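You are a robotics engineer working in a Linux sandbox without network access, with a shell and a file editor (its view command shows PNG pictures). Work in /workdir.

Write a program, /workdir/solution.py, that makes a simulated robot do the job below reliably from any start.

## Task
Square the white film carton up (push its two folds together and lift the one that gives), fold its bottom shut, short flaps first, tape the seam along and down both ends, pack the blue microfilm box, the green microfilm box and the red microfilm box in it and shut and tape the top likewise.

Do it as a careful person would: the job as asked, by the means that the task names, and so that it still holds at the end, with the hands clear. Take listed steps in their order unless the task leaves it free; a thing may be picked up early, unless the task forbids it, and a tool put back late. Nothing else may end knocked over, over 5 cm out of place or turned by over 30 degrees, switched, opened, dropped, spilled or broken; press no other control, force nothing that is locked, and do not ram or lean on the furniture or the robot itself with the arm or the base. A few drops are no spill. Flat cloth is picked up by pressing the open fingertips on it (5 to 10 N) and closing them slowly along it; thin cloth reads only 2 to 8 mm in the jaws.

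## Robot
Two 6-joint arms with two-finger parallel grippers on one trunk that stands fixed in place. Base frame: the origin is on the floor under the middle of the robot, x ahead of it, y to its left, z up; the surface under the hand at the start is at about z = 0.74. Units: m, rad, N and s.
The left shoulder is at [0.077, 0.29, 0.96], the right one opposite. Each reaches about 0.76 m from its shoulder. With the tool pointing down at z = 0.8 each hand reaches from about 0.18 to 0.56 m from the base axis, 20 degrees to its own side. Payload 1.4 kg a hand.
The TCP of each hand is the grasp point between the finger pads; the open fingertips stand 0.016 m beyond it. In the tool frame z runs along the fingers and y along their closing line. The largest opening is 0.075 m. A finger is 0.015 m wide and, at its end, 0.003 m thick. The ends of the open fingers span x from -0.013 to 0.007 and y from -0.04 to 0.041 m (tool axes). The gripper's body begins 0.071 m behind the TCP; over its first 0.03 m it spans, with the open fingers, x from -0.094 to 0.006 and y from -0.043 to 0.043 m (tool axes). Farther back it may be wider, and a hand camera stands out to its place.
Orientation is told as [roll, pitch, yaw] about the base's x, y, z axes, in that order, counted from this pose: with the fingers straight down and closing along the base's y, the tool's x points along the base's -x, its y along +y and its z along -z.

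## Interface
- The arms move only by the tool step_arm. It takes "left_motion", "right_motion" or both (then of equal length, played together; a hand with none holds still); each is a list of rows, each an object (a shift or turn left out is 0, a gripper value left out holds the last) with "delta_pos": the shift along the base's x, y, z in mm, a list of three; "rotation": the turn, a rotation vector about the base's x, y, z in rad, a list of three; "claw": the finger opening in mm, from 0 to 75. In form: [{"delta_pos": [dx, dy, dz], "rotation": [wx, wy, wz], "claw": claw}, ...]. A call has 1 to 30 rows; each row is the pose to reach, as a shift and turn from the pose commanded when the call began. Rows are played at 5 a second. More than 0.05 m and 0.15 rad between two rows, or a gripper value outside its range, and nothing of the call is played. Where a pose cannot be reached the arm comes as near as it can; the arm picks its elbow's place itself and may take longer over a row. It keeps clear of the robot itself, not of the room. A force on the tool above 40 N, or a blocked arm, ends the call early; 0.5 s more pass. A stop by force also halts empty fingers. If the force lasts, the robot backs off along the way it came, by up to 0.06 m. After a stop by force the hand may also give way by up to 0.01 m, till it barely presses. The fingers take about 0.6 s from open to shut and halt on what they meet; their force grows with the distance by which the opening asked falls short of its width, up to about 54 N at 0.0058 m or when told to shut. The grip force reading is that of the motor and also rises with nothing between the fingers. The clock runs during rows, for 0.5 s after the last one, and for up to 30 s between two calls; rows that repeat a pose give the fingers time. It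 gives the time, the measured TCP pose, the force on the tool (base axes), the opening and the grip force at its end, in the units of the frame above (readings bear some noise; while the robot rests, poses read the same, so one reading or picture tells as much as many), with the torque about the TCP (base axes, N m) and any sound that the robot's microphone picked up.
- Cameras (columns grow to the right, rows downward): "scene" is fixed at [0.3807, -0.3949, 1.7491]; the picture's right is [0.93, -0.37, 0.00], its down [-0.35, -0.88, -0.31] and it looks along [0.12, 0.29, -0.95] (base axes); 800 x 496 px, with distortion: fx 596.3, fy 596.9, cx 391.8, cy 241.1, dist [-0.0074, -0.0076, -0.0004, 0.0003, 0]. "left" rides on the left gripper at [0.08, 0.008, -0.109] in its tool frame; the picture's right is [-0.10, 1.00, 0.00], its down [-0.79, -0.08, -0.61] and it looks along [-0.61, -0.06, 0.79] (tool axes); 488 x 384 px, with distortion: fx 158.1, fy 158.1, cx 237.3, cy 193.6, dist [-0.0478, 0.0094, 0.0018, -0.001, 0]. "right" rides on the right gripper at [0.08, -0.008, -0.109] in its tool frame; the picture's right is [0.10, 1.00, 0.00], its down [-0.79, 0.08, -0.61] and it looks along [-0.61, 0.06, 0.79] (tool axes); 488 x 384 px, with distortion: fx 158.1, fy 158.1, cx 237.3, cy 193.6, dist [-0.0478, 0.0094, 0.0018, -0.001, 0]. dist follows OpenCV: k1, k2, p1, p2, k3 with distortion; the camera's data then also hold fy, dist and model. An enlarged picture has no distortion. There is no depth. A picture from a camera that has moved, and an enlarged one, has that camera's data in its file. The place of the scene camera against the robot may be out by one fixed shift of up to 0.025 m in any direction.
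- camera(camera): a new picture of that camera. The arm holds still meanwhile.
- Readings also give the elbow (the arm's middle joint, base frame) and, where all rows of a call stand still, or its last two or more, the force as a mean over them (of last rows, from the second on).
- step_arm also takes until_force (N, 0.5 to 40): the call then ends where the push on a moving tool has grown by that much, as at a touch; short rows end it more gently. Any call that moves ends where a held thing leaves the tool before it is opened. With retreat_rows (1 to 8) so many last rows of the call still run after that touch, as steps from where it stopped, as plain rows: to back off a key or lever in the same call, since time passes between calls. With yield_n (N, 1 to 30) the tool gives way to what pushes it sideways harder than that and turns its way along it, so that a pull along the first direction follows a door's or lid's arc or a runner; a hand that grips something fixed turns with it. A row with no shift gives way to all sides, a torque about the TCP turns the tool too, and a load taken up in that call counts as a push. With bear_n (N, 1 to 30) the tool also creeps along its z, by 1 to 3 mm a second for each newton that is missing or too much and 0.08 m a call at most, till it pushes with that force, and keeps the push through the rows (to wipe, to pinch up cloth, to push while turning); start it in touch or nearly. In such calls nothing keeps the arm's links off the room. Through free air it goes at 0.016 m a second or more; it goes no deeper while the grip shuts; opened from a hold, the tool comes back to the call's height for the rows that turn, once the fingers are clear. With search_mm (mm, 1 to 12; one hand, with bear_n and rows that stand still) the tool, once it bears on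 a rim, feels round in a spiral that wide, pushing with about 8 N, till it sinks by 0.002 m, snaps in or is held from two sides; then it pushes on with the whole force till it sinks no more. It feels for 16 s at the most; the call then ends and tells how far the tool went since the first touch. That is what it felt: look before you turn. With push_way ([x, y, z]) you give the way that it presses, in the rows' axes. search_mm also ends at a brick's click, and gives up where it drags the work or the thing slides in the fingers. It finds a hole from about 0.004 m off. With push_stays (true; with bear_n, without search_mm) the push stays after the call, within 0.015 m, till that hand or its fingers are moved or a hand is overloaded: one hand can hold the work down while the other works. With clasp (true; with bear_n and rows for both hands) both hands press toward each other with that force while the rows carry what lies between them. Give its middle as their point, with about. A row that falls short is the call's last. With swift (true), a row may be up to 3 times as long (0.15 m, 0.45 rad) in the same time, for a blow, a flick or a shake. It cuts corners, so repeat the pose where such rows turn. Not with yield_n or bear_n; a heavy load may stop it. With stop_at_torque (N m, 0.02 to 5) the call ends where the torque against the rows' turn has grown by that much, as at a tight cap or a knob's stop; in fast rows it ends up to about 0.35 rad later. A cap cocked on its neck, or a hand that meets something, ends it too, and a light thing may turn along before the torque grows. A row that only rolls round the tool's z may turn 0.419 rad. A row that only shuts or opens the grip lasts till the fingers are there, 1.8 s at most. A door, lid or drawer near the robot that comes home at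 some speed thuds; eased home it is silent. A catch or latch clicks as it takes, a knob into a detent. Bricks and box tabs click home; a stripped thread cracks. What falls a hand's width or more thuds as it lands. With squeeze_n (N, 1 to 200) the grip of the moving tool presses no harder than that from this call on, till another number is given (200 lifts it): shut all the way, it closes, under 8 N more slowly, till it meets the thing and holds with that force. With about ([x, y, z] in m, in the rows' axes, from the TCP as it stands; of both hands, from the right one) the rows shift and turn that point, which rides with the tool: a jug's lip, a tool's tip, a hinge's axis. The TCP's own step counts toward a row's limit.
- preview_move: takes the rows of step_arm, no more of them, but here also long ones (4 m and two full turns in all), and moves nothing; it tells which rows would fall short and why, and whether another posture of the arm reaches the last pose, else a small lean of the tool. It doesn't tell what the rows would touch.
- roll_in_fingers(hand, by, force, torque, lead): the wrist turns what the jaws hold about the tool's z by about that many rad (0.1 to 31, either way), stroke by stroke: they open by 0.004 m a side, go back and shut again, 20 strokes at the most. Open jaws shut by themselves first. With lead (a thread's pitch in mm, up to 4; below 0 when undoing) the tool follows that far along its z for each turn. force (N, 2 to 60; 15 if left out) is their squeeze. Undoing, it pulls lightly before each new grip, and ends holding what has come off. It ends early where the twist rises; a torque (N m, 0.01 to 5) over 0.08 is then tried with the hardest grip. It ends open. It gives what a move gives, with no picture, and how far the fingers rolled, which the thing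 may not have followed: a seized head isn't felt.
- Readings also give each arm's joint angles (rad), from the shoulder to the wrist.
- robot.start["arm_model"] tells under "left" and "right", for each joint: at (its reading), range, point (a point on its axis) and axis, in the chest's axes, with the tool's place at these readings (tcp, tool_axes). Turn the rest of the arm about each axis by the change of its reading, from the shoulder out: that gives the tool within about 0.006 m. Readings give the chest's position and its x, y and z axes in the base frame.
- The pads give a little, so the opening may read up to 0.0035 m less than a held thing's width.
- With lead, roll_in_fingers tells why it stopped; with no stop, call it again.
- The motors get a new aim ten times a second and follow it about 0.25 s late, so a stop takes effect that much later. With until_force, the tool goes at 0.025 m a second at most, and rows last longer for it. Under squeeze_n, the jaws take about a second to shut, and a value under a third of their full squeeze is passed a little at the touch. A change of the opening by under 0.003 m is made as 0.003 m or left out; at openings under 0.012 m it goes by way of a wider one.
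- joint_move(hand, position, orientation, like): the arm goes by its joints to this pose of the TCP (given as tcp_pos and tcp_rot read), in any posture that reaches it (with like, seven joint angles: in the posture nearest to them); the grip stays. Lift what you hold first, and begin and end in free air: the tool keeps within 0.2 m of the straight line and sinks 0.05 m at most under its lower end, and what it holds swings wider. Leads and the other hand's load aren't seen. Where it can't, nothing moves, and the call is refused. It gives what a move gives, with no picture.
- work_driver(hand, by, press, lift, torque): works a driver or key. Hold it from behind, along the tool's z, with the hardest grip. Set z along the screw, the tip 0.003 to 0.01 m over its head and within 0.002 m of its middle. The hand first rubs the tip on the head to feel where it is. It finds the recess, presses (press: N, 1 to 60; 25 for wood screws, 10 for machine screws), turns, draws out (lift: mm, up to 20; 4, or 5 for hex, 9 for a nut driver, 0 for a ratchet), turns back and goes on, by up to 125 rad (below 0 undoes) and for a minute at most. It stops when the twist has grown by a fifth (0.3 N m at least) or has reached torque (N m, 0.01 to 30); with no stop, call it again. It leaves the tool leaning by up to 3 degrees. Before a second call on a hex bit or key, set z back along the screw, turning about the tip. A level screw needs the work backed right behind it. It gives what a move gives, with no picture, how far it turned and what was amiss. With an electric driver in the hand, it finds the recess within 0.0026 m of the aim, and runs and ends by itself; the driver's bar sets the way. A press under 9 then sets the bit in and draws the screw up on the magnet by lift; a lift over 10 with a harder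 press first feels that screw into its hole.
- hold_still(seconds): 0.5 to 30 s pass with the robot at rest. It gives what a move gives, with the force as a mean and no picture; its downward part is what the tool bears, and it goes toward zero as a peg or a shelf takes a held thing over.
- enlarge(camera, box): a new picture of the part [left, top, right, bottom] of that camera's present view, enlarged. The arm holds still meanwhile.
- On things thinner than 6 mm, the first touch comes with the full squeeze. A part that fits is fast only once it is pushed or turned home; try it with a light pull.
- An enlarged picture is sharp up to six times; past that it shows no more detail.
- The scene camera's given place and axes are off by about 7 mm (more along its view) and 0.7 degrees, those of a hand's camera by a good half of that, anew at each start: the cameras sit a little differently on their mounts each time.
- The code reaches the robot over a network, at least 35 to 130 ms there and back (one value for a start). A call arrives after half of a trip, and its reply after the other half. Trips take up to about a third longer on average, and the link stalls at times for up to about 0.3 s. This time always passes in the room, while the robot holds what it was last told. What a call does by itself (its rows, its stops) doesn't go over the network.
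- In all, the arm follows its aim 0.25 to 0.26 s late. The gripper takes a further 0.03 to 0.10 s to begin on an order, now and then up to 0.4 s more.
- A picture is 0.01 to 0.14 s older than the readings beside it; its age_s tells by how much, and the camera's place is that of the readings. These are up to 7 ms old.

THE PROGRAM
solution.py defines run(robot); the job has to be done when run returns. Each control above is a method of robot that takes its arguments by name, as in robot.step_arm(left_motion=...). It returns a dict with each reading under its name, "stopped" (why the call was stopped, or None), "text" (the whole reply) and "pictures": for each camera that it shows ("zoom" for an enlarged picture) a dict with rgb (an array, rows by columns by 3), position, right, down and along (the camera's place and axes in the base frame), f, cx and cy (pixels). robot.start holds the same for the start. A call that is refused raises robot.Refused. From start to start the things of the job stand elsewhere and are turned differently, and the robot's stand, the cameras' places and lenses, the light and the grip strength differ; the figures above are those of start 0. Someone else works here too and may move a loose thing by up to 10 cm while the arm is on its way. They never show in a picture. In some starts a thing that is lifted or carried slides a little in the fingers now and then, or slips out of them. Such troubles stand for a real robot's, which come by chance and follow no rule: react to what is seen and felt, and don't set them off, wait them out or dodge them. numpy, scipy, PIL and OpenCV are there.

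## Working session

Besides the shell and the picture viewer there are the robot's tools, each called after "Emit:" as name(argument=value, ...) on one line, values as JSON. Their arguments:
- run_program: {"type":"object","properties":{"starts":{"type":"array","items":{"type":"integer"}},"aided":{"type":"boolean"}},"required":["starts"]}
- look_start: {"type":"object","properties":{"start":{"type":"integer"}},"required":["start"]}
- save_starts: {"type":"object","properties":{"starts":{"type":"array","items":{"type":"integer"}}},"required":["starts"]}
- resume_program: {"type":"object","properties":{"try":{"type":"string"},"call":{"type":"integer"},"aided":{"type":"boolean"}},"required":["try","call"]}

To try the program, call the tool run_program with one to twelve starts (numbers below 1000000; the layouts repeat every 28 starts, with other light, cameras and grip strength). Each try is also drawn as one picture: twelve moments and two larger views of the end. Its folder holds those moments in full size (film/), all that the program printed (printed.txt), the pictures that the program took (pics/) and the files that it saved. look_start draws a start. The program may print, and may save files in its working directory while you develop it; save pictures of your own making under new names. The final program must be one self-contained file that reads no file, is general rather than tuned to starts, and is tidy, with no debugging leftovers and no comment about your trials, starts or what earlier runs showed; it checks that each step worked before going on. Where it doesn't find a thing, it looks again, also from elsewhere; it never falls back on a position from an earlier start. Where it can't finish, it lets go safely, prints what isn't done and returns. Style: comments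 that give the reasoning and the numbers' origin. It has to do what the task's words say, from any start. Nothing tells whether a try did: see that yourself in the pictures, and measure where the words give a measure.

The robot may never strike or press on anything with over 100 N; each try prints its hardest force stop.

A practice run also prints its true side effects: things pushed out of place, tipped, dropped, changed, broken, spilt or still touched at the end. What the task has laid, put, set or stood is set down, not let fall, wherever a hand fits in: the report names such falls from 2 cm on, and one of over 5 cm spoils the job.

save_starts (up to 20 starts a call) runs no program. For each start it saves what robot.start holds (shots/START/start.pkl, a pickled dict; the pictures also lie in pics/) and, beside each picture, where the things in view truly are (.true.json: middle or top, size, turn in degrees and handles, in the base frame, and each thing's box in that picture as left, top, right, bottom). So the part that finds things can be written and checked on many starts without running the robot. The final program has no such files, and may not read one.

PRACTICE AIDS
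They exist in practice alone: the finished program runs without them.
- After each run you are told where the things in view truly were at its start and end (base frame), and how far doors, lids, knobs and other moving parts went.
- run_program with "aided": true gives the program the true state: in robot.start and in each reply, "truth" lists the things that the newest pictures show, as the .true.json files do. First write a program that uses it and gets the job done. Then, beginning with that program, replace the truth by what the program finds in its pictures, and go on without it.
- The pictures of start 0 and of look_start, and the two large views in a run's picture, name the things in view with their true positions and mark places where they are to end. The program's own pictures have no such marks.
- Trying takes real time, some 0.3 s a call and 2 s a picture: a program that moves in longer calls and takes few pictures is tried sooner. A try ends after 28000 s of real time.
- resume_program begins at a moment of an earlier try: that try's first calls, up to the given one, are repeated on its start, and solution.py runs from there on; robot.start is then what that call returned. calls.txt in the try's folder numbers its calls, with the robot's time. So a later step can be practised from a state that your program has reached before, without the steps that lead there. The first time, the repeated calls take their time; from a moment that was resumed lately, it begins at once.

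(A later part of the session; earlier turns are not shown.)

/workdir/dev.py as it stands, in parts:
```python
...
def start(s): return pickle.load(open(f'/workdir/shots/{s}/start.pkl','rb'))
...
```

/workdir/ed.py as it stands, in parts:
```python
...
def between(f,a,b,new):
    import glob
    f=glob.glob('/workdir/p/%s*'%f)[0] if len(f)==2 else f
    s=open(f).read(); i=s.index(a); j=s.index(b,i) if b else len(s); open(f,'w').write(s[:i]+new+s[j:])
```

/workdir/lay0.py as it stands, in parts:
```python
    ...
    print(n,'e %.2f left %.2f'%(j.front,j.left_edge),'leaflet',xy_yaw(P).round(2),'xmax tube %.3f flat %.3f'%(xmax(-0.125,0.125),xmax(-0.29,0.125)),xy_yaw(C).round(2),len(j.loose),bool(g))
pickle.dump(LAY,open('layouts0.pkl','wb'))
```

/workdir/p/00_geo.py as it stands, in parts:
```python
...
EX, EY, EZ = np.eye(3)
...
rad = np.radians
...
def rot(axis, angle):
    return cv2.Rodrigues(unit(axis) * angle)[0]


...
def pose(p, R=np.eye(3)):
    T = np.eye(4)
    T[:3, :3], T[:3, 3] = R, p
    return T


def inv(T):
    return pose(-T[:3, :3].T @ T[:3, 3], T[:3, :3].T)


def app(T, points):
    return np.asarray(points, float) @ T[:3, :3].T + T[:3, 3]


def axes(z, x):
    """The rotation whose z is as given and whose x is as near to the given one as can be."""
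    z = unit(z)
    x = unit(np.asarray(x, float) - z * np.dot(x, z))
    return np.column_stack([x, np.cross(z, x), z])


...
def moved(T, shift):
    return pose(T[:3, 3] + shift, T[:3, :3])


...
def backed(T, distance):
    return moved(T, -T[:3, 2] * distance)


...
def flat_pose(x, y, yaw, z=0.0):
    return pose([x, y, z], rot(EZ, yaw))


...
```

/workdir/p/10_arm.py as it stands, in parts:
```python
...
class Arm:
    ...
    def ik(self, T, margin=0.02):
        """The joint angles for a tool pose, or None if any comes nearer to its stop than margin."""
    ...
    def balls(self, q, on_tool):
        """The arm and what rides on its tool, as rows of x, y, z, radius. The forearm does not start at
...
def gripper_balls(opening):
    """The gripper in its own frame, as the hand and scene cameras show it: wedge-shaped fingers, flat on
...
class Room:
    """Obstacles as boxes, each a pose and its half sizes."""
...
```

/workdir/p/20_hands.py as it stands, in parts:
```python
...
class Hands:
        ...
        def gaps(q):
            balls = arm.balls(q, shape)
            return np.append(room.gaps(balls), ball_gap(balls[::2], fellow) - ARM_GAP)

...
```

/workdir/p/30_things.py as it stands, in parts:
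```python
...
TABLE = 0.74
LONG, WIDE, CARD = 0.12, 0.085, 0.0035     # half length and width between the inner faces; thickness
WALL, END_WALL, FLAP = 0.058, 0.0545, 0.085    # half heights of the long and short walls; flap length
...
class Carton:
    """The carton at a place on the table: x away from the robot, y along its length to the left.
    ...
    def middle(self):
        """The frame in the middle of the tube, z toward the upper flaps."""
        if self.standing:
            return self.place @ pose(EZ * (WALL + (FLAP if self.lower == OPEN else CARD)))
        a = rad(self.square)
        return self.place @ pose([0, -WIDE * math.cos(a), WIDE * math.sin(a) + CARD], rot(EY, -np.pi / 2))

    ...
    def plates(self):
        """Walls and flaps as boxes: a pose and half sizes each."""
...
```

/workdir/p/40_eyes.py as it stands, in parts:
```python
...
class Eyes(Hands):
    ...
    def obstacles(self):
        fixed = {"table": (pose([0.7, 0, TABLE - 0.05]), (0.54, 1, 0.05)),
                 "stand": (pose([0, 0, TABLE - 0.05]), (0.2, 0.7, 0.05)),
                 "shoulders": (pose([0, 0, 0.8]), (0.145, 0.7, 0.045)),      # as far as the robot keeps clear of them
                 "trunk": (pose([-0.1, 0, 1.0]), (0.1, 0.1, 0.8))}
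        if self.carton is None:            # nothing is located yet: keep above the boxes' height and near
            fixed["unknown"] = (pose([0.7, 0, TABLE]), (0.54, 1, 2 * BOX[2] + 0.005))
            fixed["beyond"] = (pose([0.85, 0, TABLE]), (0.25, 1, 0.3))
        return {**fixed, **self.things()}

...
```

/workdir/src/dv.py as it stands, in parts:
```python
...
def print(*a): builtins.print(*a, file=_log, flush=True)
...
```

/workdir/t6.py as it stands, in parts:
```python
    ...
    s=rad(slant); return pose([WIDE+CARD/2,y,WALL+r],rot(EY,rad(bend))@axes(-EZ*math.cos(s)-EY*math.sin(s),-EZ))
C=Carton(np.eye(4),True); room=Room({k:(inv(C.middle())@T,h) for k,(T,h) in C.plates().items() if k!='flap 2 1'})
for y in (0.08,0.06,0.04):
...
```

```bash
cd /workdir && cat p/50_carry.py mk.py d/spy.py d/run.py d/base.py lg.sh dry.py; ls d runs
```

```text
# ---------------------------------------------------------------- taking and setting down

HOVER = 0.065                              # from here the hand's camera shows the whole thing between the fingers
# Grips in the order of preference. Far things are only reached with a leaning or tilted hand.
GUN_GRIPS = [gun_grip(-1, x, lean) for lean in (0, 15, 30, 45) for x in (-0.07, -0.1)]
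TAPING_GRIP = gun_grip(1, -0.05)           # near the roll, so that the roller's lever on the wrist is short
# For packing, the hand is straight and set toward the camera's side, which must pass outside the near flap.
PACKING_GRIPS = [box_grip(flip, 0.018 * flip) for flip in (1, -1)]
BOX_GRIPS = [box_grip(flip, x, lean, tilt, 0.02) for tilt in (0, 10, -10, 20, -20, 30, -30, 40, -40)
             for lean in (0, 20, -20, 40, -40, 60, -60) for x in (0, -0.022, 0.022) for flip in (1, -1)]


class Carrier(Eyes):
    """Takes loose things and sets them down."""

    def __init__(self, robot):
        super().__init__(robot)
        self.held = {}                     # hand: name, grip and where the thing was taken from

    def fits(self, name, T, grip, room, least=0.012):
        """Whether the open hand can come down to this grip on the thing at T, and lift it."""
        poses = [T @ grip, backed(T @ grip, HOVER), raised(T @ grip, 0.03)]
        return self.clearance(KINDS[name].hand, poses, gripper_balls(JAWS_OPEN), room, 0.08) > least

    def take(self, name, choose):
        """Grip a thing as choose(pose) says and lift it a little. The hand's camera has the last word on
        where it is, as it may have been moved while the arm was on its way."""
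        kind = KINDS[name]
        hand = kind.hand
        for _ in range(6):
            if name not in self.loose:
                self.find(name)
            before = self.loose[name]
            grip = choose(before)
            self.travel(hand, backed(before @ grip, HOVER), JAWS_OPEN, margin=0.02)
            seen = spot(self.view(hand), name, before)
            log("    take", name, xy_yaw(before), seen is not None and xy_yaw(seen))  #D
            if seen is None:
                del self.loose[name]
                continue
            self.loose[name] = seen
            shift, turn = apart(before, seen)
            if shift > 0.035 or turn > rad(20):
                continue
            T = self.loose[name] = between(before, seen, 0.9 if name == "gun" else 0.6)
            self.move(hand, [backed(T @ grip, HOVER - 0.015), T @ grip], step=0.012, turn=0.06, rest=1)
            self.jaws(hand, 0.0, squeeze_n=kind.squeeze)
            self.wait(0.5)
            log("    width", self.width(hand))  #D
            if not -0.006 < self.width(hand) - kind.width < 0.016:
                self.jaws(hand, JAWS_OPEN)
                self.move(hand, backed(T @ grip, HOVER), step=0.02)
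                continue
            self.held[hand] = name, grip, self.loose.pop(name)
            self.carry(hand, grip, kind.balls, kind.weight, kind.middle)
            self.move(hand, self.pushing(hand, raised(T @ grip, 0.03)), step=0.01, rest=2)
            self.check_grip(hand)
            return
        raise Failed("the %s could not be gripped" % kind.title)

    def check_grip(self, hand):
        kind = KINDS[self.held[hand][0]]
        if self.width(hand) < kind.width - 0.008:
            raise Failed("the %s has slipped out of the fingers" % kind.title)

    def set_down(self, hand, T):
        """Stand what the hand holds at T. It aims 3 mm low, so that the thing rests before the jaws open."""
        name, grip, _ = self.held[hand]
        self.travel(hand, raised(T @ grip, 0.03), margin=0.02, step=0.03)
        self.check_grip(hand)
        self.move(hand, self.pushing(hand, raised(T @ grip, -0.003)), step=0.008, rest=2)
        self.release(hand)
        self.move(hand, T @ grip, JAWS_OPEN, rest=3)
        self.loose[name] = T
        self.move(hand, backed(T @ grip, HOVER), step=0.02)

    def release(self, hand):
        del self.held[hand]
        self.carry(hand)

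    def shift(self, name, grips, places, then=lambda: None):
        """Move a thing to the first of these places to which one of the grips can bring it."""
        chosen = []

        def choose(T):
            room = self.room([name])
            chosen[:] = self.plan_shift(name, T, grips, places, room) or self.plan_shift(name, T, grips, places, room, 0.003)
            if not chosen:
                raise Failed("no grip reaches the " + KINDS[name].title)
            return chosen[0]

        self.take(name, choose)
        then()
        self.set_down(KINDS[name].hand, chosen[1])

    def plan_shift(self, name, T, grips, places, room, least=0.012):
        for grip in grips:
            if self.fits(name, T, grip, room, least):
                for place in places:
                    if self.fits(name, place, grip, room, least):
                        return grip, place
        return ()

    def free_at(self, name, T, room, gap):
        balls = KINDS[name].balls
        return room.gaps(np.c_[app(T, balls[:, :3]), balls[:, 3]]).min() > gap
# usage: mk.py [final] [files...]   dev build unless 'final'; RES="run step" resumes
import sys,glob,os,pickle,base64,zlib,py_compile
a=sys.argv[1:]; os.chdir('/workdir')
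src=''.join(open(f).read() for f in sorted(glob.glob('p/*.py')))
if a[:1]==['final']:
    src=''.join(l for l in src.splitlines(True) if not l.rstrip().endswith('#D'))
else:
    src+=open('d/spy.py').read()
    res={}
    for item in filter(None,os.environ.get('RES','').split(';')):
        r,k=item.split(); d=glob.glob('runs/%s*'%r)[0]
        S=[]
        try:
            f=open(d+'/steps.pkl','rb')
            while 1: S.append(pickle.load(f))
        except (EOFError,OSError): pass
        if k[0]=='t':
            f=open(d+'/calls.pkl','rb'); C=[]
            try:
                while 1: C.append(pickle.load(f))
            except EOFError: pass
            for c in C: tt=c['t']=c['reply'].get('time_s') or tt
            c=min((c for c in C if c['belief']),key=lambda c:abs(c['t']-float(k[1:])))
            s=dict(step=-1,name=c['tag'],t=c['t'],snapshot=c['belief'],start=pickle.load(open(d+'/start.pk','rb')))
        else: s=[s for s in S if s['step']==int(k)][0]
        calls=[l.split() for l in open(d+'/calls.txt')]
        n,t=max((int(c[0]),float(c[1])) for c in calls if c[0].isdigit() and float(c[1])<=s['t']+0.051 and c[3] in('step_arm','hold_still'))
        print('resume',os.path.basename(d),'call',n,s['name'],s['t'],t); res[t]=base64.b64encode(zlib.compress(pickle.dumps(s)))
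    src+='\nRESUME = %r\nOPT = %s\n'%(res,os.environ.get('OPT','{}'))
    src+=''.join(open(f).read() for f in a or ['d/run.py'])
open('solution.py','w').write(src); py_compile.compile('solution.py',doraise=True)


# ================================================================ development harness (not part of the final file)
import builtins, pickle, base64, zlib, traceback, time as _time
np.set_printoptions(precision=3, suppress=True, linewidth=220)
_log = open('log.txt', 'w')
def log(*a): builtins.print(*a, file=_log, flush=True)
class Spy:
    def __init__(s, robot):
        s.r = robot; s.Refused = robot.Refused; s.start = robot.start; s.truth = {}; s.tag = ''; s.f = open('calls.pkl', 'wb'); s.job = None; s.t = robot.start['time_s']
        s.note('start', {}, robot.start)
        pickle.dump({**{k: v for k, v in robot.start.items() if k not in ('pictures', 'text', 'truth')}, 'pictures': {'scene': {'position': robot.start['pictures']['scene']['position']}}}, open('start.pk', 'wb'))
    def note(s, name, kw, r):
        s.t = r.get('time_s', s.t)
        for t in r.get('truth', []): s.truth[t['name'].replace('white film ', '')] = t
        q = {k: v for k, v in r.items() if k not in ('pictures', 'text')}
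        q['pictures'] = {c: {k: v for k, v in p.items() if k != 'rgb'} for c, p in r.get('pictures', {}).items()}
        b = s.job.snapshot() if s.job is not None and name in ('camera', 'enlarge') else None
        pickle.dump(dict(name=name, kw={k: v for k, v in kw.items() if 'motion' not in k}, t=s.t, reply=q, tag=s.tag, belief=b), s.f); s.f.flush()
        for l in r.get('text', '').split('\n'):
            if 'reach' in l or 'short' in l: log('      %.1f' % s.t, l[:400])
            if 'heard' in l: log('      %.1f' % s.t, l[:100])
        if r.get('stopped'): log('      %.1f STOP' % s.t, r['stopped'][:150])
    def dev_gun(s, G, top):
        t = s.truth.get('red tape gun')
        if t: log('    gun true-believed', app(inv(top), t['centre']) - app(inv(top), G[:3, 3]), t)
    def __getattr__(s, name):
        def f(**kw):
            r = getattr(s.r, name)(**kw); s.note(name, kw, r); return r
        return f
def snapshot(job):
    def plain(v): return ('Carton', vars(v).copy()) if isinstance(v, Carton) else v
    return pickle.dumps({k: plain(v) for k, v in vars(job).items() if k not in ('robot', 'arm', 'reply') and not k.startswith('_')})
def restore(job, blob):
    for k, v in pickle.loads(blob).items(): setattr(job, k, Carton(**v[1]) if isinstance(v, tuple) and len(v) == 2 and isinstance(v[0], str) and v[0] == 'Carton' else v)
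Hands.snapshot = snapshot
def truth_line(robot):
    T = robot.truth; o = ''
    if 'carton' in T:
        t = T['carton']; o += 'C %s yaw %s tilt %s' % (t['centre'], t['yaw'], t['tilt'])
        o += ''.join(' %s=%.0f' % (n.split()[1][:2] + n.split()[2][0], t['now']) for n, t in sorted(T.items()) if 'now' in t and abs(t['now']) > 2.5 and n not in ('carton back wall', 'carton right wall'))
    for n, t in T.items():
        if 'box' in n or 'gun' in n: o += ' | %s %s %.0f%s' % (n[0] if 'box' in n else 'G', t['centre'], t['yaw'], ' TILT %s' % t['tilt'] if t['tilt'] else '')
    return o
def run(robot):
    first = 0
    resumed = robot.start['time_s'] > 1
    if resumed:
        rec = pickle.loads(zlib.decompress(base64.b64decode(RESUME[min(RESUME, key=lambda t: abs(t - robot.start['time_s']))]))); first = rec['step']
        robot.start = {**rec['start'], **robot.start, 'pictures': rec['start']['pictures']}
    robot = Spy(robot); job = Job(robot); robot.job = job
    start = {k: v for k, v in robot.start.items() if k not in ('pictures', 'text', 'truth')}
    start['pictures'] = {'scene': {'position': robot.start['pictures']['scene']['position']}}
    if resumed: restore(job, rec['snapshot'])
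    f = open('steps.pkl', 'wb')
    for k, (name, step) in enumerate(job.steps()):
        if k < first or k > OPT.get('until', 99): continue
        pickle.dump(dict(step=k, name=name, t=robot.t, snapshot=job.snapshot(), start=start), f); f.flush()
        robot.tag = name; log('== %d %s t=%.0f cpu=%.0f' % (k, name, robot.t, _time.process_time()))
        try:
            ok = job.attempt(name, step) if OPT.get('retry') else (step(), True)[1]
        except Exception:
            log(traceback.format_exc()); ok = False; builtins.print('FAIL', k, name, traceback.format_exc().splitlines()[-1])
        log('   ', truth_line(robot))
        if not ok:
            for c in ('scene', 'left', 'right'): robot.camera(camera=c)
            break
    else:
        k = OPT.get('until', 98) + 1
        pickle.dump(dict(step=k, name='next', t=robot.t, snapshot=job.snapshot(), start=start), f); f.flush()
        builtins.print('ok t=%.0f' % robot.t)
def resume(robot):
    rec = pickle.loads(zlib.decompress(base64.b64decode(RESUME[min(RESUME, key=lambda t: abs(t - robot.start['time_s']))])))
    robot.start = {**rec['start'], **robot.start, 'pictures': rec['start']['pictures']}
    robot = Spy(robot); b = Job(robot); robot.job = b; restore(b, rec['snapshot']); return b
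def state(b, tag, cams=('scene',)):
    for c in cams: b.robot.camera(camera=c)
    T = b.robot.truth
    log(tag, 'L', app(b.at('left'), TIP), 'R', app(b.at('right'), TIP), b.reply['left_ft_force'], b.reply['right_ft_force'],
        *['%s%s' % (n.split()[1][0], T[n]['centre']) + ('=%.0f' % T[n]['now']) for n in ('carton left wall', 'carton right wall') if n in T], 'tilt', T['carton']['tilt'], T['carton']['yaw'])
# usage: lg.sh [run-prefix] [from-pattern]
if [ -z "$1" ]; then p=$(ls -d /workdir/runs/* | tail -1 | cut -d_ -f1); else p=/workdir/runs/$1; fi
for d in $p*; do echo "##### $(basename $d)"; if [ -n "$2" ]; then sed -n "/$2/,\$p" $d/log.txt; else cat $d/log.txt; fi | grep -v '^  File\|^    [a-z]*\.[a-z_]*(\|\^\^\|~~\|Traceback\|^    raise\|^    ok = \|^$' | cut -c1-260; done
# kinematic dry run with perfect perception: reach, clearance and planning for given layouts
exec(open('dev.py').read())
VERB=os.environ.get('V')
def log(*a):
    if VERB: print(*a)
class Refused(Exception): pass
class Fake:
    Refused=Refused
    def __init__(s,st):
        s.start=st; s.r={k:v for k,v in st.items() if k not in('pictures',)}; s.r.update(stopped=None,text=''); s.cmd={h:tool(st,h) for h in HANDS}; s.t=0; s.reset()
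    def reset(s): s.m={h:(99,None) for h in HANDS}; s.g={}; s.aa=9
    def dev_gun(s,*a): pass
    def camera(s,**k): pass
    def hold_still(s,seconds): s.t+=seconds; return s.r
    def step_arm(s,**k):
        j=s.job; room=j.room(); M={h:k[h+'_motion'] for h in HANDS if h+'_motion' in k}; base=dict(s.cmd); s.r=dict(s.r)
        for i in range(len(next(iter(M.values())))):
            s.t+=0.2
            for h,rows in M.items():
                w=rows[i]; T=pose(base[h][:3,3]+np.array(w['delta_pos'])/1e3,cv2.Rodrigues(np.array(w['rotation']))[0]@base[h][:3,:3])
                d,a=apart(T,s.cmd[h]); assert d<0.05 and a<0.15,(d,a)
                s.cmd[h]=T; q=A[h].ik(T,-0.5)
                if q is None: raise Failed('unreachable %s %s'%(h,T[:3,3]))
                mm=np.minimum(q-A[h].lo,A[h].hi-q); s.m[h]=min(s.m[h],(round(np.degrees(mm.min())),int(mm.argmin())+1))
                if 'claw' in w: s.r[h+'_width']=max(w['claw']/1e3,getattr(j,'_w',0) if 'squeeze_n' in k else 0)
                s.r[h+'_tcp_pos']=T[:3,3]; s.r[h+'_tcp_rot']=Rotation.from_matrix(T[:3,:3]@DOWN).as_euler('xyz'); s.r[h+'_joint angles']=np.insert(q,2,0)
                B=A[h].balls(q,gripper_balls(s.r[h+'_width'])); n=len(gripper_balls(0))
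                keep=np.r_[gripper_balls(0)[:,2]<-0.06,np.ones(len(B)-n,bool)]
                for nme,g in zip(room.names,room.gaps(B[keep])): key=h[0]+':'+nme.split()[0]; s.g[key]=min(s.g.get(key,9),g)
            Bs=[A[h].balls(np.array(s.r[h+'_joint angles'])[JOINTS],gripper_balls(0.02)) for h in HANDS]; s.aa=min(s.aa,ball_gap(*Bs))
        s.t+=0.5; s.r['heard']='rip'; return s.r
class Dry(Job):
    def view(s,camera='scene'): return s
    def calibrate(s): pass
    def find_carton(s,*shapes,hands=HANDS):
        if shapes: s.carton=shapes[0]
        s.step_aside(np.vstack(carton_parts(s.carton)),hands)
    def check_carton(s): pass
    def check_boxes(s,v): pass
    def survey(s): s.step_aside()
    def take(s,name,choose): s._w=KINDS[name].width; Job.take(s,name,choose); s._w=0
    def catch_up(s,e): pass
    def grip_flaps(s,*h): s.go(claw=dict.fromkeys(h,0.003))
    def pushing(s,hand,T,*a):
        P=Job.pushing(s,hand,T,*a); s.__dict__.setdefault('_c',[]).append((P,T)); s._c=s._c[-60:]; return P
    def at(s,hand):
        X=Job.at(s,hand)
        for P,T in s.__dict__.get('_c',[])[::-1]:
            if np.allclose(P,X,atol=1e-6): return T
        return X
    def check_tape(s): pass
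    def measure_gun(s,*a): return 0.0
def spot(view,name,near=None): return near
LAY=pickle.load(open('layouts.pkl','rb'))
def dry(n,first=0,last=99,quiet=False):
    L=LAY[n]; r=Fake(start(n)); j=Dry(r); r.job=j; j.front,j.left_edge=float(os.environ.get('E',L['front'])),L['left']; j.leaflet=L['leaflet']; j.carton=Carton(L['carton'],square=FLAT); j.loose=dict(L['loose'])
    for k,(name,step) in enumerate(j.steps()):
        if k>last: break
        r.reset(); t=time.time(); err=''
        try: step()
        except Failed as e: err='FAILED '+str(e)
        g={k:round(v*1e3) for k,v in r.g.items() if v<0.012}
        if k>=first and (not quiet or err or g or min(m[0] for m in r.m.values())<3): print(n,k,name[:22],'t=%.0f cpu=%.1f'%(r.t,time.time()-t),*[r.m[h] for h in HANDS],'arms %.0f'%(r.aa*1e3),g,err)
        if err: return j
    return j
if __name__=='__main__':
    for n in sys.argv[1].split(',') if sys.argv[1]!='all' else sorted(LAY): dry(int(n),*map(int,sys.argv[2:]))
d:
base.py
c1.py
cl.py
fr.py
pv.py
run.py
spy.py
tp.py

runs:
003_start2
004_start2
005_start5
006_start6
007_start6
008_start6
009_start6
010_start6
011_start6
012_start6
013_start6
014_start6
015_start6
016_start6
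017_start6
018_start6
019_start6
020_start6
021_start6
022_start1
022_start27
023_start27
024_start27
025_start27
026_start27
027_start27
028_start27
029_start27
030_start27
031_start27
032_start27
033_start27
034_start27
035_start27
036_start27
037_start27
038_start27
039_start27
040_start27
041_start27
042_start27
043_start27
044_start27
045_start27
046_start27
047_start27
048_start27
049_start27
050_start22
050_start3
051_start0
051_start1
051_start10
051_start12
051_start17
051_start19
051_start21
051_start23
051_start25
051_start3
052_start0
052_start3
053_start0
053_start3
054_start0
054_start3
055_start3
056_start3
057_start3
058_start3
059_start3
060_start3
061_start3
062_start3
063_start3
064_start3
065_start3
066_start0
067_start0
068_start0
069_start0
070_start0
071_start0
072_start0
073_start0
074_start0
```

```bash
cd /workdir; cat dev.py; sh lg.sh 073; sh lg.sh 074 | tail -30
```

```text
import json,pickle,glob,os,sys,time,itertools
from PIL import Image
for f in sorted(glob.glob('/workdir/p/*.py')): exec(compile(open(f).read(),f,'exec'))
if os.path.exists('/workdir/v/a.jpg'): os.remove('/workdir/v/a.jpg')
np.set_printoptions(precision=3, suppress=True, linewidth=220)
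def loadpic(path):
    path=path.replace('.png','')
    p=json.load(open(path+'.json')); p['rgb']=np.array(Image.open(path+'.png').convert('RGB')); return p
def start(s): return pickle.load(open(f'/workdir/shots/{s}/start.pkl','rb'))
def last(n=0): return sorted(glob.glob('/workdir/runs/*'),key=os.path.getmtime)[-1-n]
def mont(ims,out,cols=3,w=None,labels=None):
    ims=[np.array(Image.open(i).convert('RGB')) if isinstance(i,str) else i for i in ims]
    w=w or ims[0].shape[1]
    ims=[cv2.resize(i,(w,int(i.shape[0]*w/i.shape[1])),interpolation=cv2.INTER_AREA if w<i.shape[1] else cv2.INTER_CUBIC) for i in ims]
    h=max(i.shape[0] for i in ims); R=(len(ims)+cols-1)//cols
    W=np.zeros((R*h,cols*w,3),np.uint8)
    for k,i in enumerate(ims):
        if i.ndim==2: i=np.dstack([i]*3)
        i=i.copy()
        if labels: cv2.putText(i,str(labels[k]),(3,14),0,0.5,(255,255,0),1)
        W[k//cols*h:k//cols*h+i.shape[0],k%cols*w:k%cols*w+w]=i
    Image.fromarray(W).save('/workdir/v/'+out,quality=90)
S6=start(6); A={h:Arm(S6,h) for h in HANDS}
def calls(d):
    """all logged calls of a run folder, pictures lazily attached as ['file']"""
    f=open(d+'/calls.pkl','rb'); L=[]
    try:
        while 1: L.append(pickle.load(f))
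    except Exception: pass
    F=sorted([p for p in glob.glob(d+'/pics/*.png') if int(os.path.basename(p).split('_')[0])],key=lambda p:int(os.path.basename(p).split('_')[0]))
    C=[c for c in L if c['name'] in ('camera','enlarge')]
    for c,p in zip(C[::-1],F[::-1]): c['file']=p
    T={}; R={}
    for c in L:
        R={**R,**c['reply']}; c['reply']={**R,'truth':c['reply'].get('truth',[])}
        T=dict(T); T.update({t['name'].replace('white film ',''):t for t in c['reply'].get('truth',[])}); c['truth']=T
    return L
def tool(r,h): return pose(r[h+'_tcp_pos'],Rotation.from_euler('xyz',r[h+'_tcp_rot']).as_matrix()@DOWN)
def undist(p): return cv2.undistort(p['rgb'],np.array([[p['f'],0,p['cx']],[0,p.get('fy',p['f']),p['cy']],[0,0,1]]),np.array(p.get('dist',np.zeros(5)),float))
def draw(im,v,parts,col=(255,255,0),k=1):
    for q in parts: cv2.polylines(im,[cv2.convexHull(np.int32(16*((np.clip(v.px(q),-2000,2000)+0.5)*k-0.5)))],True,col,1,cv2.LINE_AA,4)
    return im
PAL={'table':(60,110,160),'white':(255,255,255),'blue':(0,0,255),'green':(0,255,0),'red':(255,0,0),'orange':(255,160,0)}
def classes(v):
    im=np.zeros(v.shape+(3,),np.uint8)
    for n,c in PAL.items(): im[v.colour[n]]=c
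    im[~v.open]//=2
    return im
def log(*a): print(*a)
def job_at(c,s=6):
    class R: pass
    r=R(); r.start=start(s); b=Job(r); b.reply=c['reply']
    for k,v in pickle.loads(c['belief']).items(): setattr(b,k,Carton(**v[1]) if isinstance(v,tuple) and len(v)==2 and isinstance(v[0],str) and v[0]=='Carton' else v)
    return b
def rundir(r): return sorted(glob.glob('/workdir/runs/%s*'%r))[0]
def pics(r,tag=''): return [c for c in calls(rundir(r)) if 'file' in c and tag in c['tag']]
def overlay(c):
    b=job_at(c); p=loadpic(c['file']); v=View(p,b.fix if 'scene' in c['file'] else np.eye(4),b.bare); im=undist(p)
    if b.carton is not None: draw(im,v,carton_parts(b.carton),(255,0,0))
    return im
##### 073_start0
== 0 finding the things t=0 cpu=0
    carton [ 0.479 -0.137  0.099] 2.0 False 1.0 0.0
     | b [0.567, 0.081, 0.789] -43 | g [0.513, 0.218, 0.789] -129 | r [0.404, 0.153, 0.789] 63 | G [0.489, -0.516, 0.769] 5
== 1 moving the tape gun aside t=56 cpu=2
    take gun [ 0.498 -0.518  0.097] [ 0.493 -0.513  0.163]
    width 0.0217
     | b [0.567, 0.081, 0.789] -43 | g [0.513, 0.218, 0.789] -129 | r [0.404, 0.153, 0.789] 63 | G [0.359, -0.654, 0.769] 34
== 2 moving the boxes aside t=75 cpu=2
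    take green [0.514 0.22  0.904] [0.515 0.22  0.97 ]
    width 0.0395
    take red [0.405 0.154 1.081] [0.405 0.15  1.181]
    width 0.0395
    take blue [0.567 0.08  2.378] [0.57  0.075 2.458]
    width 0.0392
    C [0.483, -0.135, 0.742] yaw -84.0 tilt 0 | b [0.521, 0.344, 0.789] -93 | g [0.343, 0.345, 0.789] -93 | r [0.421, 0.344, 0.789] 87 | G [0.359, -0.654, 0.769] 34
== 3 pulling the flat carton into reach t=138 cpu=4
    carton [ 0.479 -0.137  0.099] 2.0 False 1.0 0.0
    check 0.004 0.0 117
    carton [ 0.456 -0.002  0.02 ] 2.0 False 0.84 0.0
    C [0.458, -0.002, 0.742] yaw -88.0 tilt 0 | b [0.521, 0.344, 0.789] -93 | g [0.343, 0.345, 0.789] -93 | r [0.421, 0.344, 0.789] 87 | G [0.359, -0.654, 0.769] 34
== 4 squaring the carton t=170 cpu=5
    check 0.003 0.01 272
    levels 0.00027924396331190267 0.0025225889784903366
    carton [0.48  0.005 0.01 ] 90 False 0.95 0.0
    C [0.483, 0.004, 0.742] yaw -89.0 tilt 0 lew=90 | b [0.521, 0.344, 0.789] -93 | g [0.343, 0.345, 0.789] -93 | r [0.421, 0.344, 0.789] 87 | G [0.359, -0.654, 0.769] 34
== 5 standing it bottom up t=232 cpu=6
      234.4 left hand out of reach, approached as far as the arm can: row 6 (row 6: the arm would meet the robot's body; short by 0.006 m and 0.087 rad)
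    ("standing it bottom up", lambda: self.stand(self.standing_place())),
<run_path>.Failed: a move was cut short: out of reach
    C [0.483, 0.004, 0.742] yaw -89.0 tilt 0 lew=90 | b [0.521, 0.344, 0.789] -93 | g [0.343, 0.345, 0.789] -93 | r [0.421, 0.344, 0.789] 87 | G [0.359, -0.654, 0.769] 34
##### 074_start0
th 19 the arm would meet the robot's body tcp [0.3   0.122 0.817] cam [0.158 0.122 0.774] j4 [0.128 0.175 0.956] wr [0.157 0.122 0.913] [ 61.  21. 166. -62. 146.  31.]
th 19 the arm would meet the robot's body tcp [0.308 0.122 0.9  ] cam [0.166 0.122 0.857] j4 [0.134 0.175 1.037] wr [0.165 0.122 0.996] [ 59. -11. 161. -26. 144.  29.]
th 19 every row is in reach
th 30 the arm would meet the robot's body tcp [0.316 0.122 0.817] cam [0.169 0.122 0.802] j4 [0.162 0.165 0.989] wr [0.194 0.122 0.938] [ 53.  10. 160. -36. 134.  34.]
th 30 every row is in reach
th 30 every row is in reach
th 45 the arm would meet the robot's body tcp [0.316 0.122 0.817] cam [0.17  0.122 0.84 ] j4 [0.2   0.152 1.027] wr [0.229 0.122 0.966] [ 46.   5. 149.  -9. 121.  37.]
th 45 every row is in reach
th 45 every row is in reach
th 60 every row is in reach
th 60 every row is in reach
th 60 every row is in reach
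down the arm would meet the robot's body tcp [0.16  0.1   0.865] cam [0.073 0.1   0.985] j4 [0.204 0.1   1.105] wr [0.204 0.1   1.031] [ 54.   1. 131.  48.  90.  54.]
down every row is in reach
down every row is in reach
down every row is in reach
```

View /workdir/start0/pics/000_scene.png

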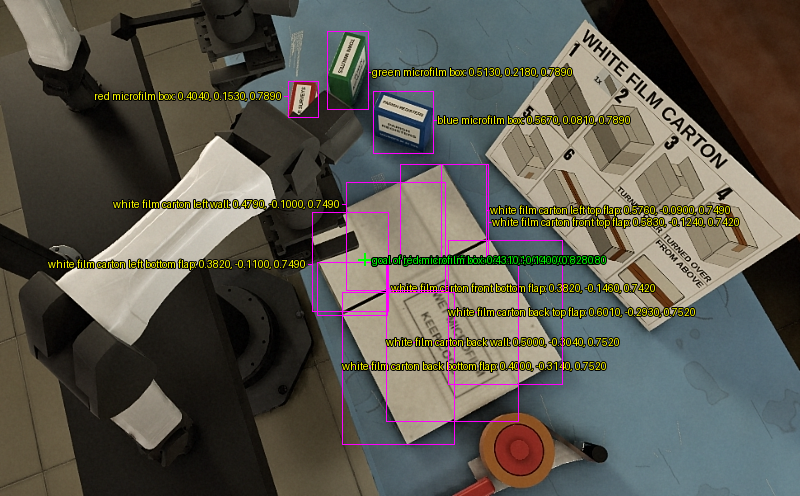

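```bash
cd /workdir && cat > t10.py <<'EOF'
exec(open('dev.py').read())
L0=pickle.load(open('layouts0.pkl','rb'))
print('front',[(n,round(L['front'],3), None if L['leaflet'] is None else round(L['leaflet'][0,3]-0.0965,3)) for n,L in sorted(L0.items())])
def edge_grip(bend,s,y,d=0.071):
    return pose([WIDE+CARD/2,y,WALL+d],rot(EY,rad(bend))@axes(-EZ*math.cos(rad(s))-EY*math.sin(rad(s)),-EZ))
fixed={"table": (pose([0.7, 0, TABLE - 0.05]), (0.54, 1, 0.05)),"stand": (pose([0, 0, TABLE - 0.05]), (0.2, 0.7, 0.05)),"shoulders": (pose([0, 0, 0.8]), (0.145, 0.7, 0.045)),"trunk": (pose([-0.1, 0, 1.0]), (0.1, 0.1, 0.8))}
R=Room(fixed)
def mid(start,goal,h,phi,f0=10,f1=65):
    E=between(start@pose(h*EX),goal@pose(-(WIDE+CARD)*EX),np.interp(phi,[f0,f1],[0,1]))
    return E@pose(np.zeros(3),rot(EY,rad(phi-90)))@pose([WIDE+CARD,0,h])
def marg(T):
    q=A['left'].ik(T,-0.5)
    if q is None: return (-99,0)
    m=np.minimum(q-A['left'].lo,A['left'].hi-q); g=R.gaps(A['left'].balls(q,gripper_balls(0.04))).min()
    return (round(np.degrees(m.min())) if g>0.01 else -50,int(m.argmin())+1)
for name,h,cases in (('open',WALL+FLAP,[((0.445,-0.16),(0.43,-0.16)),((0.47,-0.16),(0.43,-0.16)),((0.535,-0.16),(0.475,-0.16)),((0.56,-0.16),(0.46,-0.16)),((0.445,-0.08),(0.43,-0.16)),((0.47,0),(0.43,-0.16))]),
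   ('taped',WALL+CARD,[((0.445,0),(0.39,0.09)),((0.48,0),(0.39,0.09)),((0.51,0),(0.39,0.09)),((0.535,0),(0.475,0.09)),((0.48,0),(0.43,0.0)),((0.51,0),(0.43,0.0)),((0.535,0),(0.475,0))])):
  for a,b in cases:
    S,G=flat_pose(*a,0,TABLE),flat_pose(*b,0,TABLE)
    for s,bend in ((65,0),(65,22),(55,22),(55,0),(45,0)):
        M=[marg(mid(S,G,h,p)@edge_grip(np.interp(p,[0,45],[bend,0]),s,0.07)) for p in range(0,91,10)]
        pre=marg(moved(mid(S,G,h,0)@edge_grip(bend,s,0.07),[-0.045,0.02,0])); post=marg(backed(mid(S,G,h,90)@edge_grip(0,s,0.07),0.07))
        print(name,a,b,s,bend,pre,min(M),M.index(min(M))*10,post)
EOF
python3 t10.py
```

```text
front [(0, np.float64(0.334), np.float64(0.784)), (1, np.float64(0.378), np.float64(0.811)), (2, np.float64(0.31), np.float64(0.742)), (3, np.float64(0.173), np.float64(0.637)), (4, np.float64(0.181), np.float64(0.634)), (5, np.float64(0.205), np.float64(0.704)), (6, np.float64(0.299), np.float64(0.802)), (7, np.float64(0.194), None), (8, np.float64(0.206), np.float64(0.71)), (9, np.float64(0.346), np.float64(0.778)), (10, np.float64(0.309), np.float64(0.715)), (11, np.float64(0.253), np.float64(0.701)), (12, np.float64(0.186), np.float64(0.622)), (13, np.float64(0.337), np.float64(0.811)), (14, np.float64(0.311), np.float64(0.798)), (15, np.float64(0.196), np.float64(0.683)), (16, np.float64(0.177), np.float64(0.634)), (17, np.float64(0.261), np.float64(0.731)), (18, np.float64(0.322), np.float64(0.831)), (19, np.float64(0.298), np.float64(0.802)), (20, np.float64(0.254), np.float64(0.711)), (21, np.float64(0.176), np.float64(0.663)), (22, np.float64(0.238), np.float64(0.64)), (23, np.float64(0.309), np.float64(0.767)), (24, np.float64(0.237), np.float64(0.667)), (25, np.float64(0.307), np.float64(0.785)), (26, np.float64(0.192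), None), (27, np.float64(0.321), np.float64(0.786))]
open (0.445, -0.16) (0.43, -0.16) 65 0 (-99, 0) (-8, 4) 0 (32, 5)
open (0.445, -0.16) (0.43, -0.16) 65 22 (11, 4) (16, 4) 0 (32, 5)
open (0.445, -0.16) (0.43, -0.16) 55 22 (21, 4) (-99, 0) 90 (-99, 0)
open (0.445, -0.16) (0.43, -0.16) 55 0 (-99, 0) (-99, 0) 90 (-99, 0)
open (0.445, -0.16) (0.43, -0.16) 45 0 (-9, 4) (-99, 0) 90 (-99, 0)
open (0.47, -0.16) (0.43, -0.16) 65 0 (-99, 0) (-5, 4) 0 (32, 5)
open (0.47, -0.16) (0.43, -0.16) 65 22 (13, 4) (18, 4) 0 (32, 5)
open (0.47, -0.16) (0.43, -0.16) 55 22 (21, 4) (-99, 0) 90 (-99, 0)
open (0.47, -0.16) (0.43, -0.16) 55 0 (-99, 0) (-99, 0) 90 (-99, 0)
open (0.47, -0.16) (0.43, -0.16) 45 0 (-8, 4) (-99, 0) 90 (-99, 0)
open (0.535, -0.16) (0.475, -0.16) 65 0 (-6, 4) (-99, 0) 90 (-99, 0)
open (0.535, -0.16) (0.475, -0.16) 65 22 (18, 4) (-99, 0) 90 (-99, 0)
open (0.535, -0.16) (0.475, -0.16) 55 22 (25, 4) (-99, 0) 90 (-99, 0)
open (0.535, -0.16) (0.475, -0.16) 55 0 (-5, 4) (-99, 0) 90 (-99, 0)
open (0.535, -0.16) (0.475, -0.16) 45 0 (-3, 4) (-99, 0) 80 (-99, 0)
open (0.56, -0.16) (0.46, -0.16) 65 0 (-3, 4) (-99, 0) 90 (-99, 0)
open (0.56, -0.16) (0.46, -0.16) 65 22 (20, 4) (-99, 0) 90 (-99, 0)
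open (0.56, -0.16) (0.46, -0.16) 55 22 (27, 4) (-99, 0) 90 (-99, 0)
open (0.56, -0.16) (0.46, -0.16) 55 0 (-2, 4) (-99, 0) 90 (-99, 0)
open (0.56, -0.16) (0.46, -0.16) 45 0 (0, 4) (-99, 0) 80 (-99, 0)
open (0.445, -0.08) (0.43, -0.16) 65 0 (-99, 0) (-99, 0) 0 (32, 5)
open (0.445, -0.08) (0.43, -0.16) 65 22 (3, 4) (9, 4) 0 (32, 5)
open (0.445, -0.08) (0.43, -0.16) 55 22 (6, 3) (-99, 0) 90 (-99, 0)
open (0.445, -0.08) (0.43, -0.16) 55 0 (-99, 0) (-99, 0) 0 (-99, 0)
open (0.445, -0.08) (0.43, -0.16) 45 0 (-99, 0) (-99, 0) 0 (-99, 0)
open (0.47, 0) (0.43, -0.16) 65 0 (-99, 0) (-99, 0) 0 (32, 5)
open (0.47, 0) (0.43, -0.16) 65 22 (-5, 3) (6, 3) 0 (32, 5)
open (0.47, 0) (0.43, -0.16) 55 22 (-5, 3) (-99, 0) 90 (-99, 0)
open (0.47, 0) (0.43, -0.16) 55 0 (-99, 0) (-99, 0) 0 (-99, 0)
open (0.47, 0) (0.43, -0.16) 45 0 (-99, 0) (-99, 0) 0 (-99, 0)
taped (0.445, 0) (0.39, 0.09) 65 0 (-99, 0) (-99, 0) 0 (1, 4)
taped (0.445, 0) (0.39, 0.09) 65 22 (-99, 0) (1, 3) 0 (1, 4)
taped (0.445, 0) (0.39, 0.09) 55 22 (-99, 0) (1, 3) 0 (6, 4)
taped (0.445, 0) (0.39, 0.09) 55 0 (-99, 0) (-99, 0) 0 (6, 4)
taped (0.445, 0) (0.39, 0.09) 45 0 (-99, 0) (-99, 0) 0 (7, 4)
taped (0.48, 0) (0.39, 0.09) 65 0 (-99, 0) (-99, 0) 0 (1, 4)
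taped (0.48, 0) (0.39, 0.09) 65 22 (-3, 3) (8, 3) 0 (1, 4)
taped (0.48, 0) (0.39, 0.09) 55 22 (-3, 3) (7, 3) 0 (6, 4)
taped (0.48, 0) (0.39, 0.09) 55 0 (-99, 0) (-99, 0) 0 (6, 4)
taped (0.48, 0) (0.39, 0.09) 45 0 (-99, 0) (-99, 0) 0 (7, 4)
taped (0.51, 0) (0.39, 0.09) 65 0 (-99, 0) (-99, 0) 0 (1, 4)
taped (0.51, 0) (0.39, 0.09) 65 22 (3, 3) (14, 4) 0 (1, 4)
taped (0.51, 0) (0.39, 0.09) 55 22 (2, 3) (13, 3) 0 (6, 4)
taped (0.51, 0) (0.39, 0.09) 55 0 (-99, 0) (-99, 0) 0 (6, 4)
taped (0.51, 0) (0.39, 0.09) 45 0 (-99, 0) (-99, 0) 0 (7, 4)
taped (0.535, 0) (0.475, 0.09) 65 0 (-99, 0) (-99, 0) 0 (-99, 0)
taped (0.535, 0) (0.475, 0.09) 65 22 (9, 3) (9, 4) 90 (-99, 0)
taped (0.535, 0) (0.475, 0.09) 55 22 (7, 3) (7, 4) 90 (-99, 0)
taped (0.535, 0) (0.475, 0.09) 55 0 (-99, 0) (-99, 0) 0 (-99, 0)
taped (0.535, 0) (0.475, 0.09) 45 0 (-99, 0) (-99, 0) 0 (-99, 0)
taped (0.48, 0) (0.43, 0.0) 65 0 (-99, 0) (-99, 0) 0 (23, 5)
taped (0.48, 0) (0.43, 0.0) 65 22 (-3, 3) (8, 3) 0 (23, 5)
taped (0.48, 0) (0.43, 0.0) 55 22 (-3, 3) (7, 3) 0 (19, 4)
taped (0.48, 0) (0.43, 0.0) 55 0 (-99, 0) (-99, 0) 0 (19, 4)
taped (0.48, 0) (0.43, 0.0) 45 0 (-99, 0) (-99, 0) 0 (11, 4)
taped (0.51, 0) (0.43, 0.0) 65 0 (-99, 0) (-99, 0) 0 (23, 5)
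taped (0.51, 0) (0.43, 0.0) 65 22 (3, 3) (14, 4) 0 (23, 5)
taped (0.51, 0) (0.43, 0.0) 55 22 (2, 3) (13, 3) 0 (19, 4)
taped (0.51, 0) (0.43, 0.0) 55 0 (-99, 0) (-99, 0) 0 (19, 4)
taped (0.51, 0) (0.43, 0.0) 45 0 (-99, 0) (-99, 0) 0 (11, 4)
taped (0.535, 0) (0.475, 0) 65 0 (-99, 0) (-99, 0) 0 (10, 4)
taped (0.535, 0) (0.475, 0) 65 22 (9, 3) (17, 4) 0 (10, 4)
taped (0.535, 0) (0.475, 0) 55 22 (7, 3) (18, 3) 0 (-99, 0)
taped (0.535, 0) (0.475, 0) 55 0 (-99, 0) (-99, 0) 0 (-99, 0)
taped (0.535, 0) (0.475, 0) 45 0 (-99, 0) (-99, 0) 0 (-99, 0)
```

```bash
cd /workdir && cat > t10.py <<'EOF'
exec(open('dev.py').read())
def edge_grip(bend,s,y,d=0.071):
    return pose([WIDE+CARD/2,y,WALL+d],rot(EY,rad(bend))@axes(-EZ*math.cos(rad(s))-EY*math.sin(rad(s)),-EZ))
fixed={"table": (pose([0.7, 0, TABLE - 0.05]), (0.54, 1, 0.05)),"stand": (pose([0, 0, TABLE - 0.05]), (0.2, 0.7, 0.05)),"shoulders": (pose([0, 0, 0.8]), (0.145, 0.7, 0.045)),"trunk": (pose([-0.1, 0, 1.0]), (0.1, 0.1, 0.8))}
R=Room(fixed)
def mid(start,goal,h,phi,f0=10,f1=65):
    E=between(start@pose(h*EX),goal@pose(-(WIDE+CARD)*EX),np.interp(phi,[f0,f1],[0,1]))
    return E@pose(np.zeros(3),rot(EY,rad(phi-90)))@pose([WIDE+CARD,0,h])
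def marg(T):
    q=A['left'].ik(T,-0.5)
    if q is None: return (-99,0)
    m=np.minimum(q-A['left'].lo,A['left'].hi-q); g=R.gaps(A['left'].balls(q,gripper_balls(0.04))).min()
    return (round(np.degrees(m.min())) if g>0.01 else -50,int(m.argmin())+1)
C=Carton(np.eye(4),True); P={k:(inv(C.middle())@T,h) for k,(T,h) in C.plates().items() if k!='flap 2 1'}; RC=Room(P)
def gap(G):
    B=gripper_balls(0.03); t=np.linspace(0,1,8)[:,None]
    E=np.array([(0.007,s*0.015,z,0) for s in(-1,1) for z in np.linspace(0.016,-0.07,30)]+[(0.005,y,z,0) for y in (-0.043,0,0.043) for z in (-0.07,-0.08,-0.092)])
    B=np.vstack([B,E]); return RC.gaps(np.c_[app(G,B[:,:3]),B[:,3]]).min()
for name,h,cases in (('open',WALL+FLAP,[((0.455,-0.16),(0.43,-0.16)),((0.55,-0.16),(0.475,-0.16))]),
   ('taped',WALL+CARD,[((0.50,0),(0.39,0.09)),((0.52,0),(0.39,0.09)),((0.535,0),(0.475,0.09))])):
  for a,b in cases:
    S,G=flat_pose(*a,0,TABLE),flat_pose(*b,0,TABLE); out=[]
    for s,bend,y in itertools.product((50,55,60,65,70,75,80),(10,16,22),(0.0,0.02,0.04,0.055,0.07,0.085)):
        g=min(gap(edge_grip(0,s,y)),gap(edge_grip(bend,s,y)))
        if g<0.003: continue
        M=[marg(mid(S,G,h,p)@edge_grip(np.interp(p,[0,45],[bend,0]),s,y)) for p in range(0,91,15)]
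        pre=marg(moved(mid(S,G,h,0)@edge_grip(bend,s,y),[-0.04,0.0,0])); post=marg(moved(mid(S,G,h,90)@edge_grip(0,s,y),[0,0.03,0.035]))
        out.append((min(pre,min(M),post)[0],s,bend,y,round(g*1e3),pre,min(M),M.index(min(M))*15,post))
    print(name,a,b)
    for o in sorted(out)[::-1][:7]: print('   ',o)
EOF
python3 t10.py
```

```text
open (0.455, -0.16) (0.43, -0.16)
    (16, 70, 22, 0.02, 12, (16, 4), (19, 4), 0, (34, 5))
    (16, 65, 22, 0.055, 11, (16, 4), (19, 4), 0, (30, 3))
    (15, 65, 22, 0.07, 5, (15, 4), (17, 4), 0, (34, 5))
    (14, 70, 22, 0.04, 11, (14, 4), (17, 4), 0, (32, 5))
    (13, 75, 22, 0.02, 10, (13, 4), (16, 4), 0, (31, 5))
    (12, 70, 22, 0.055, 5, (12, 4), (15, 4), 0, (31, 5))
    (11, 70, 16, 0.02, 12, (11, 4), (14, 4), 0, (34, 5))
open (0.55, -0.16) (0.475, -0.16)
    (18, 80, 22, 0.02, 9, (18, 4), (23, 4), 0, (27, 5))
    (15, 80, 16, 0.02, 9, (15, 4), (20, 4), 0, (27, 5))
    (12, 80, 10, 0.02, 9, (12, 4), (17, 4), 0, (27, 5))
    (-99, 75, 22, 0.04, 4, (19, 4), (-99, 0), 90, (-99, 0))
    (-99, 75, 22, 0.02, 10, (21, 4), (-99, 0), 90, (-99, 0))
    (-99, 75, 16, 0.04, 4, (15, 4), (-99, 0), 90, (-99, 0))
    (-99, 75, 16, 0.02, 10, (17, 4), (-99, 0), 90, (-99, 0))
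taped (0.5, 0) (0.39, 0.09)
    (16, 50, 22, 0.0, 4, (16, 3), (22, 3), 0, (26, 4))
    (15, 55, 22, 0.0, 5, (15, 3), (20, 4), 0, (29, 4))
    (13, 50, 22, 0.02, 24, (13, 3), (19, 3), 0, (23, 4))
    (11, 60, 22, 0.02, 17, (11, 3), (16, 4), 0, (27, 4))
    (11, 55, 22, 0.02, 23, (11, 3), (18, 3), 0, (25, 4))
    (10, 50, 16, 0.0, 4, (10, 4), (13, 4), 0, (26, 4))
    (9, 50, 22, 0.04, 36, (9, 3), (16, 3), 0, (20, 4))
taped (0.52, 0) (0.39, 0.09)
    (19, 50, 22, 0.0, 4, (19, 3), (25, 4), 0, (26, 4))
    (18, 55, 22, 0.0, 5, (18, 3), (22, 4), 0, (29, 4))
    (16, 50, 22, 0.02, 24, (16, 3), (22, 3), 0, (23, 4))
    (15, 55, 22, 0.02, 23, (15, 3), (21, 4), 0, (25, 4))
    (14, 60, 22, 0.02, 17, (14, 4), (18, 4), 0, (27, 4))
    (12, 50, 22, 0.04, 36, (12, 3), (19, 3), 0, (20, 4))
    (11, 65, 22, 0.02, 15, (11, 4), (15, 4), 0, (23, 5))
taped (0.535, 0) (0.475, 0.09)
    (8, 70, 22, 0.02, 12, (9, 4), (15, 4), 0, (8, 4))
    (7, 75, 22, 0.02, 10, (7, 4), (13, 4), 0, (10, 4))
    (6, 65, 22, 0.02, 15, (12, 4), (17, 4), 0, (6, 4))
    (4, 80, 22, 0.02, 9, (4, 4), (9, 5), 90, (8, 5))
    (4, 65, 16, 0.02, 15, (4, 4), (9, 4), 0, (6, 4))
    (2, 70, 16, 0.02, 12, (2, 4), (8, 4), 0, (8, 4))
    (2, 60, 22, 0.02, 17, (15, 4), (20, 4), 0, (2, 4))
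```

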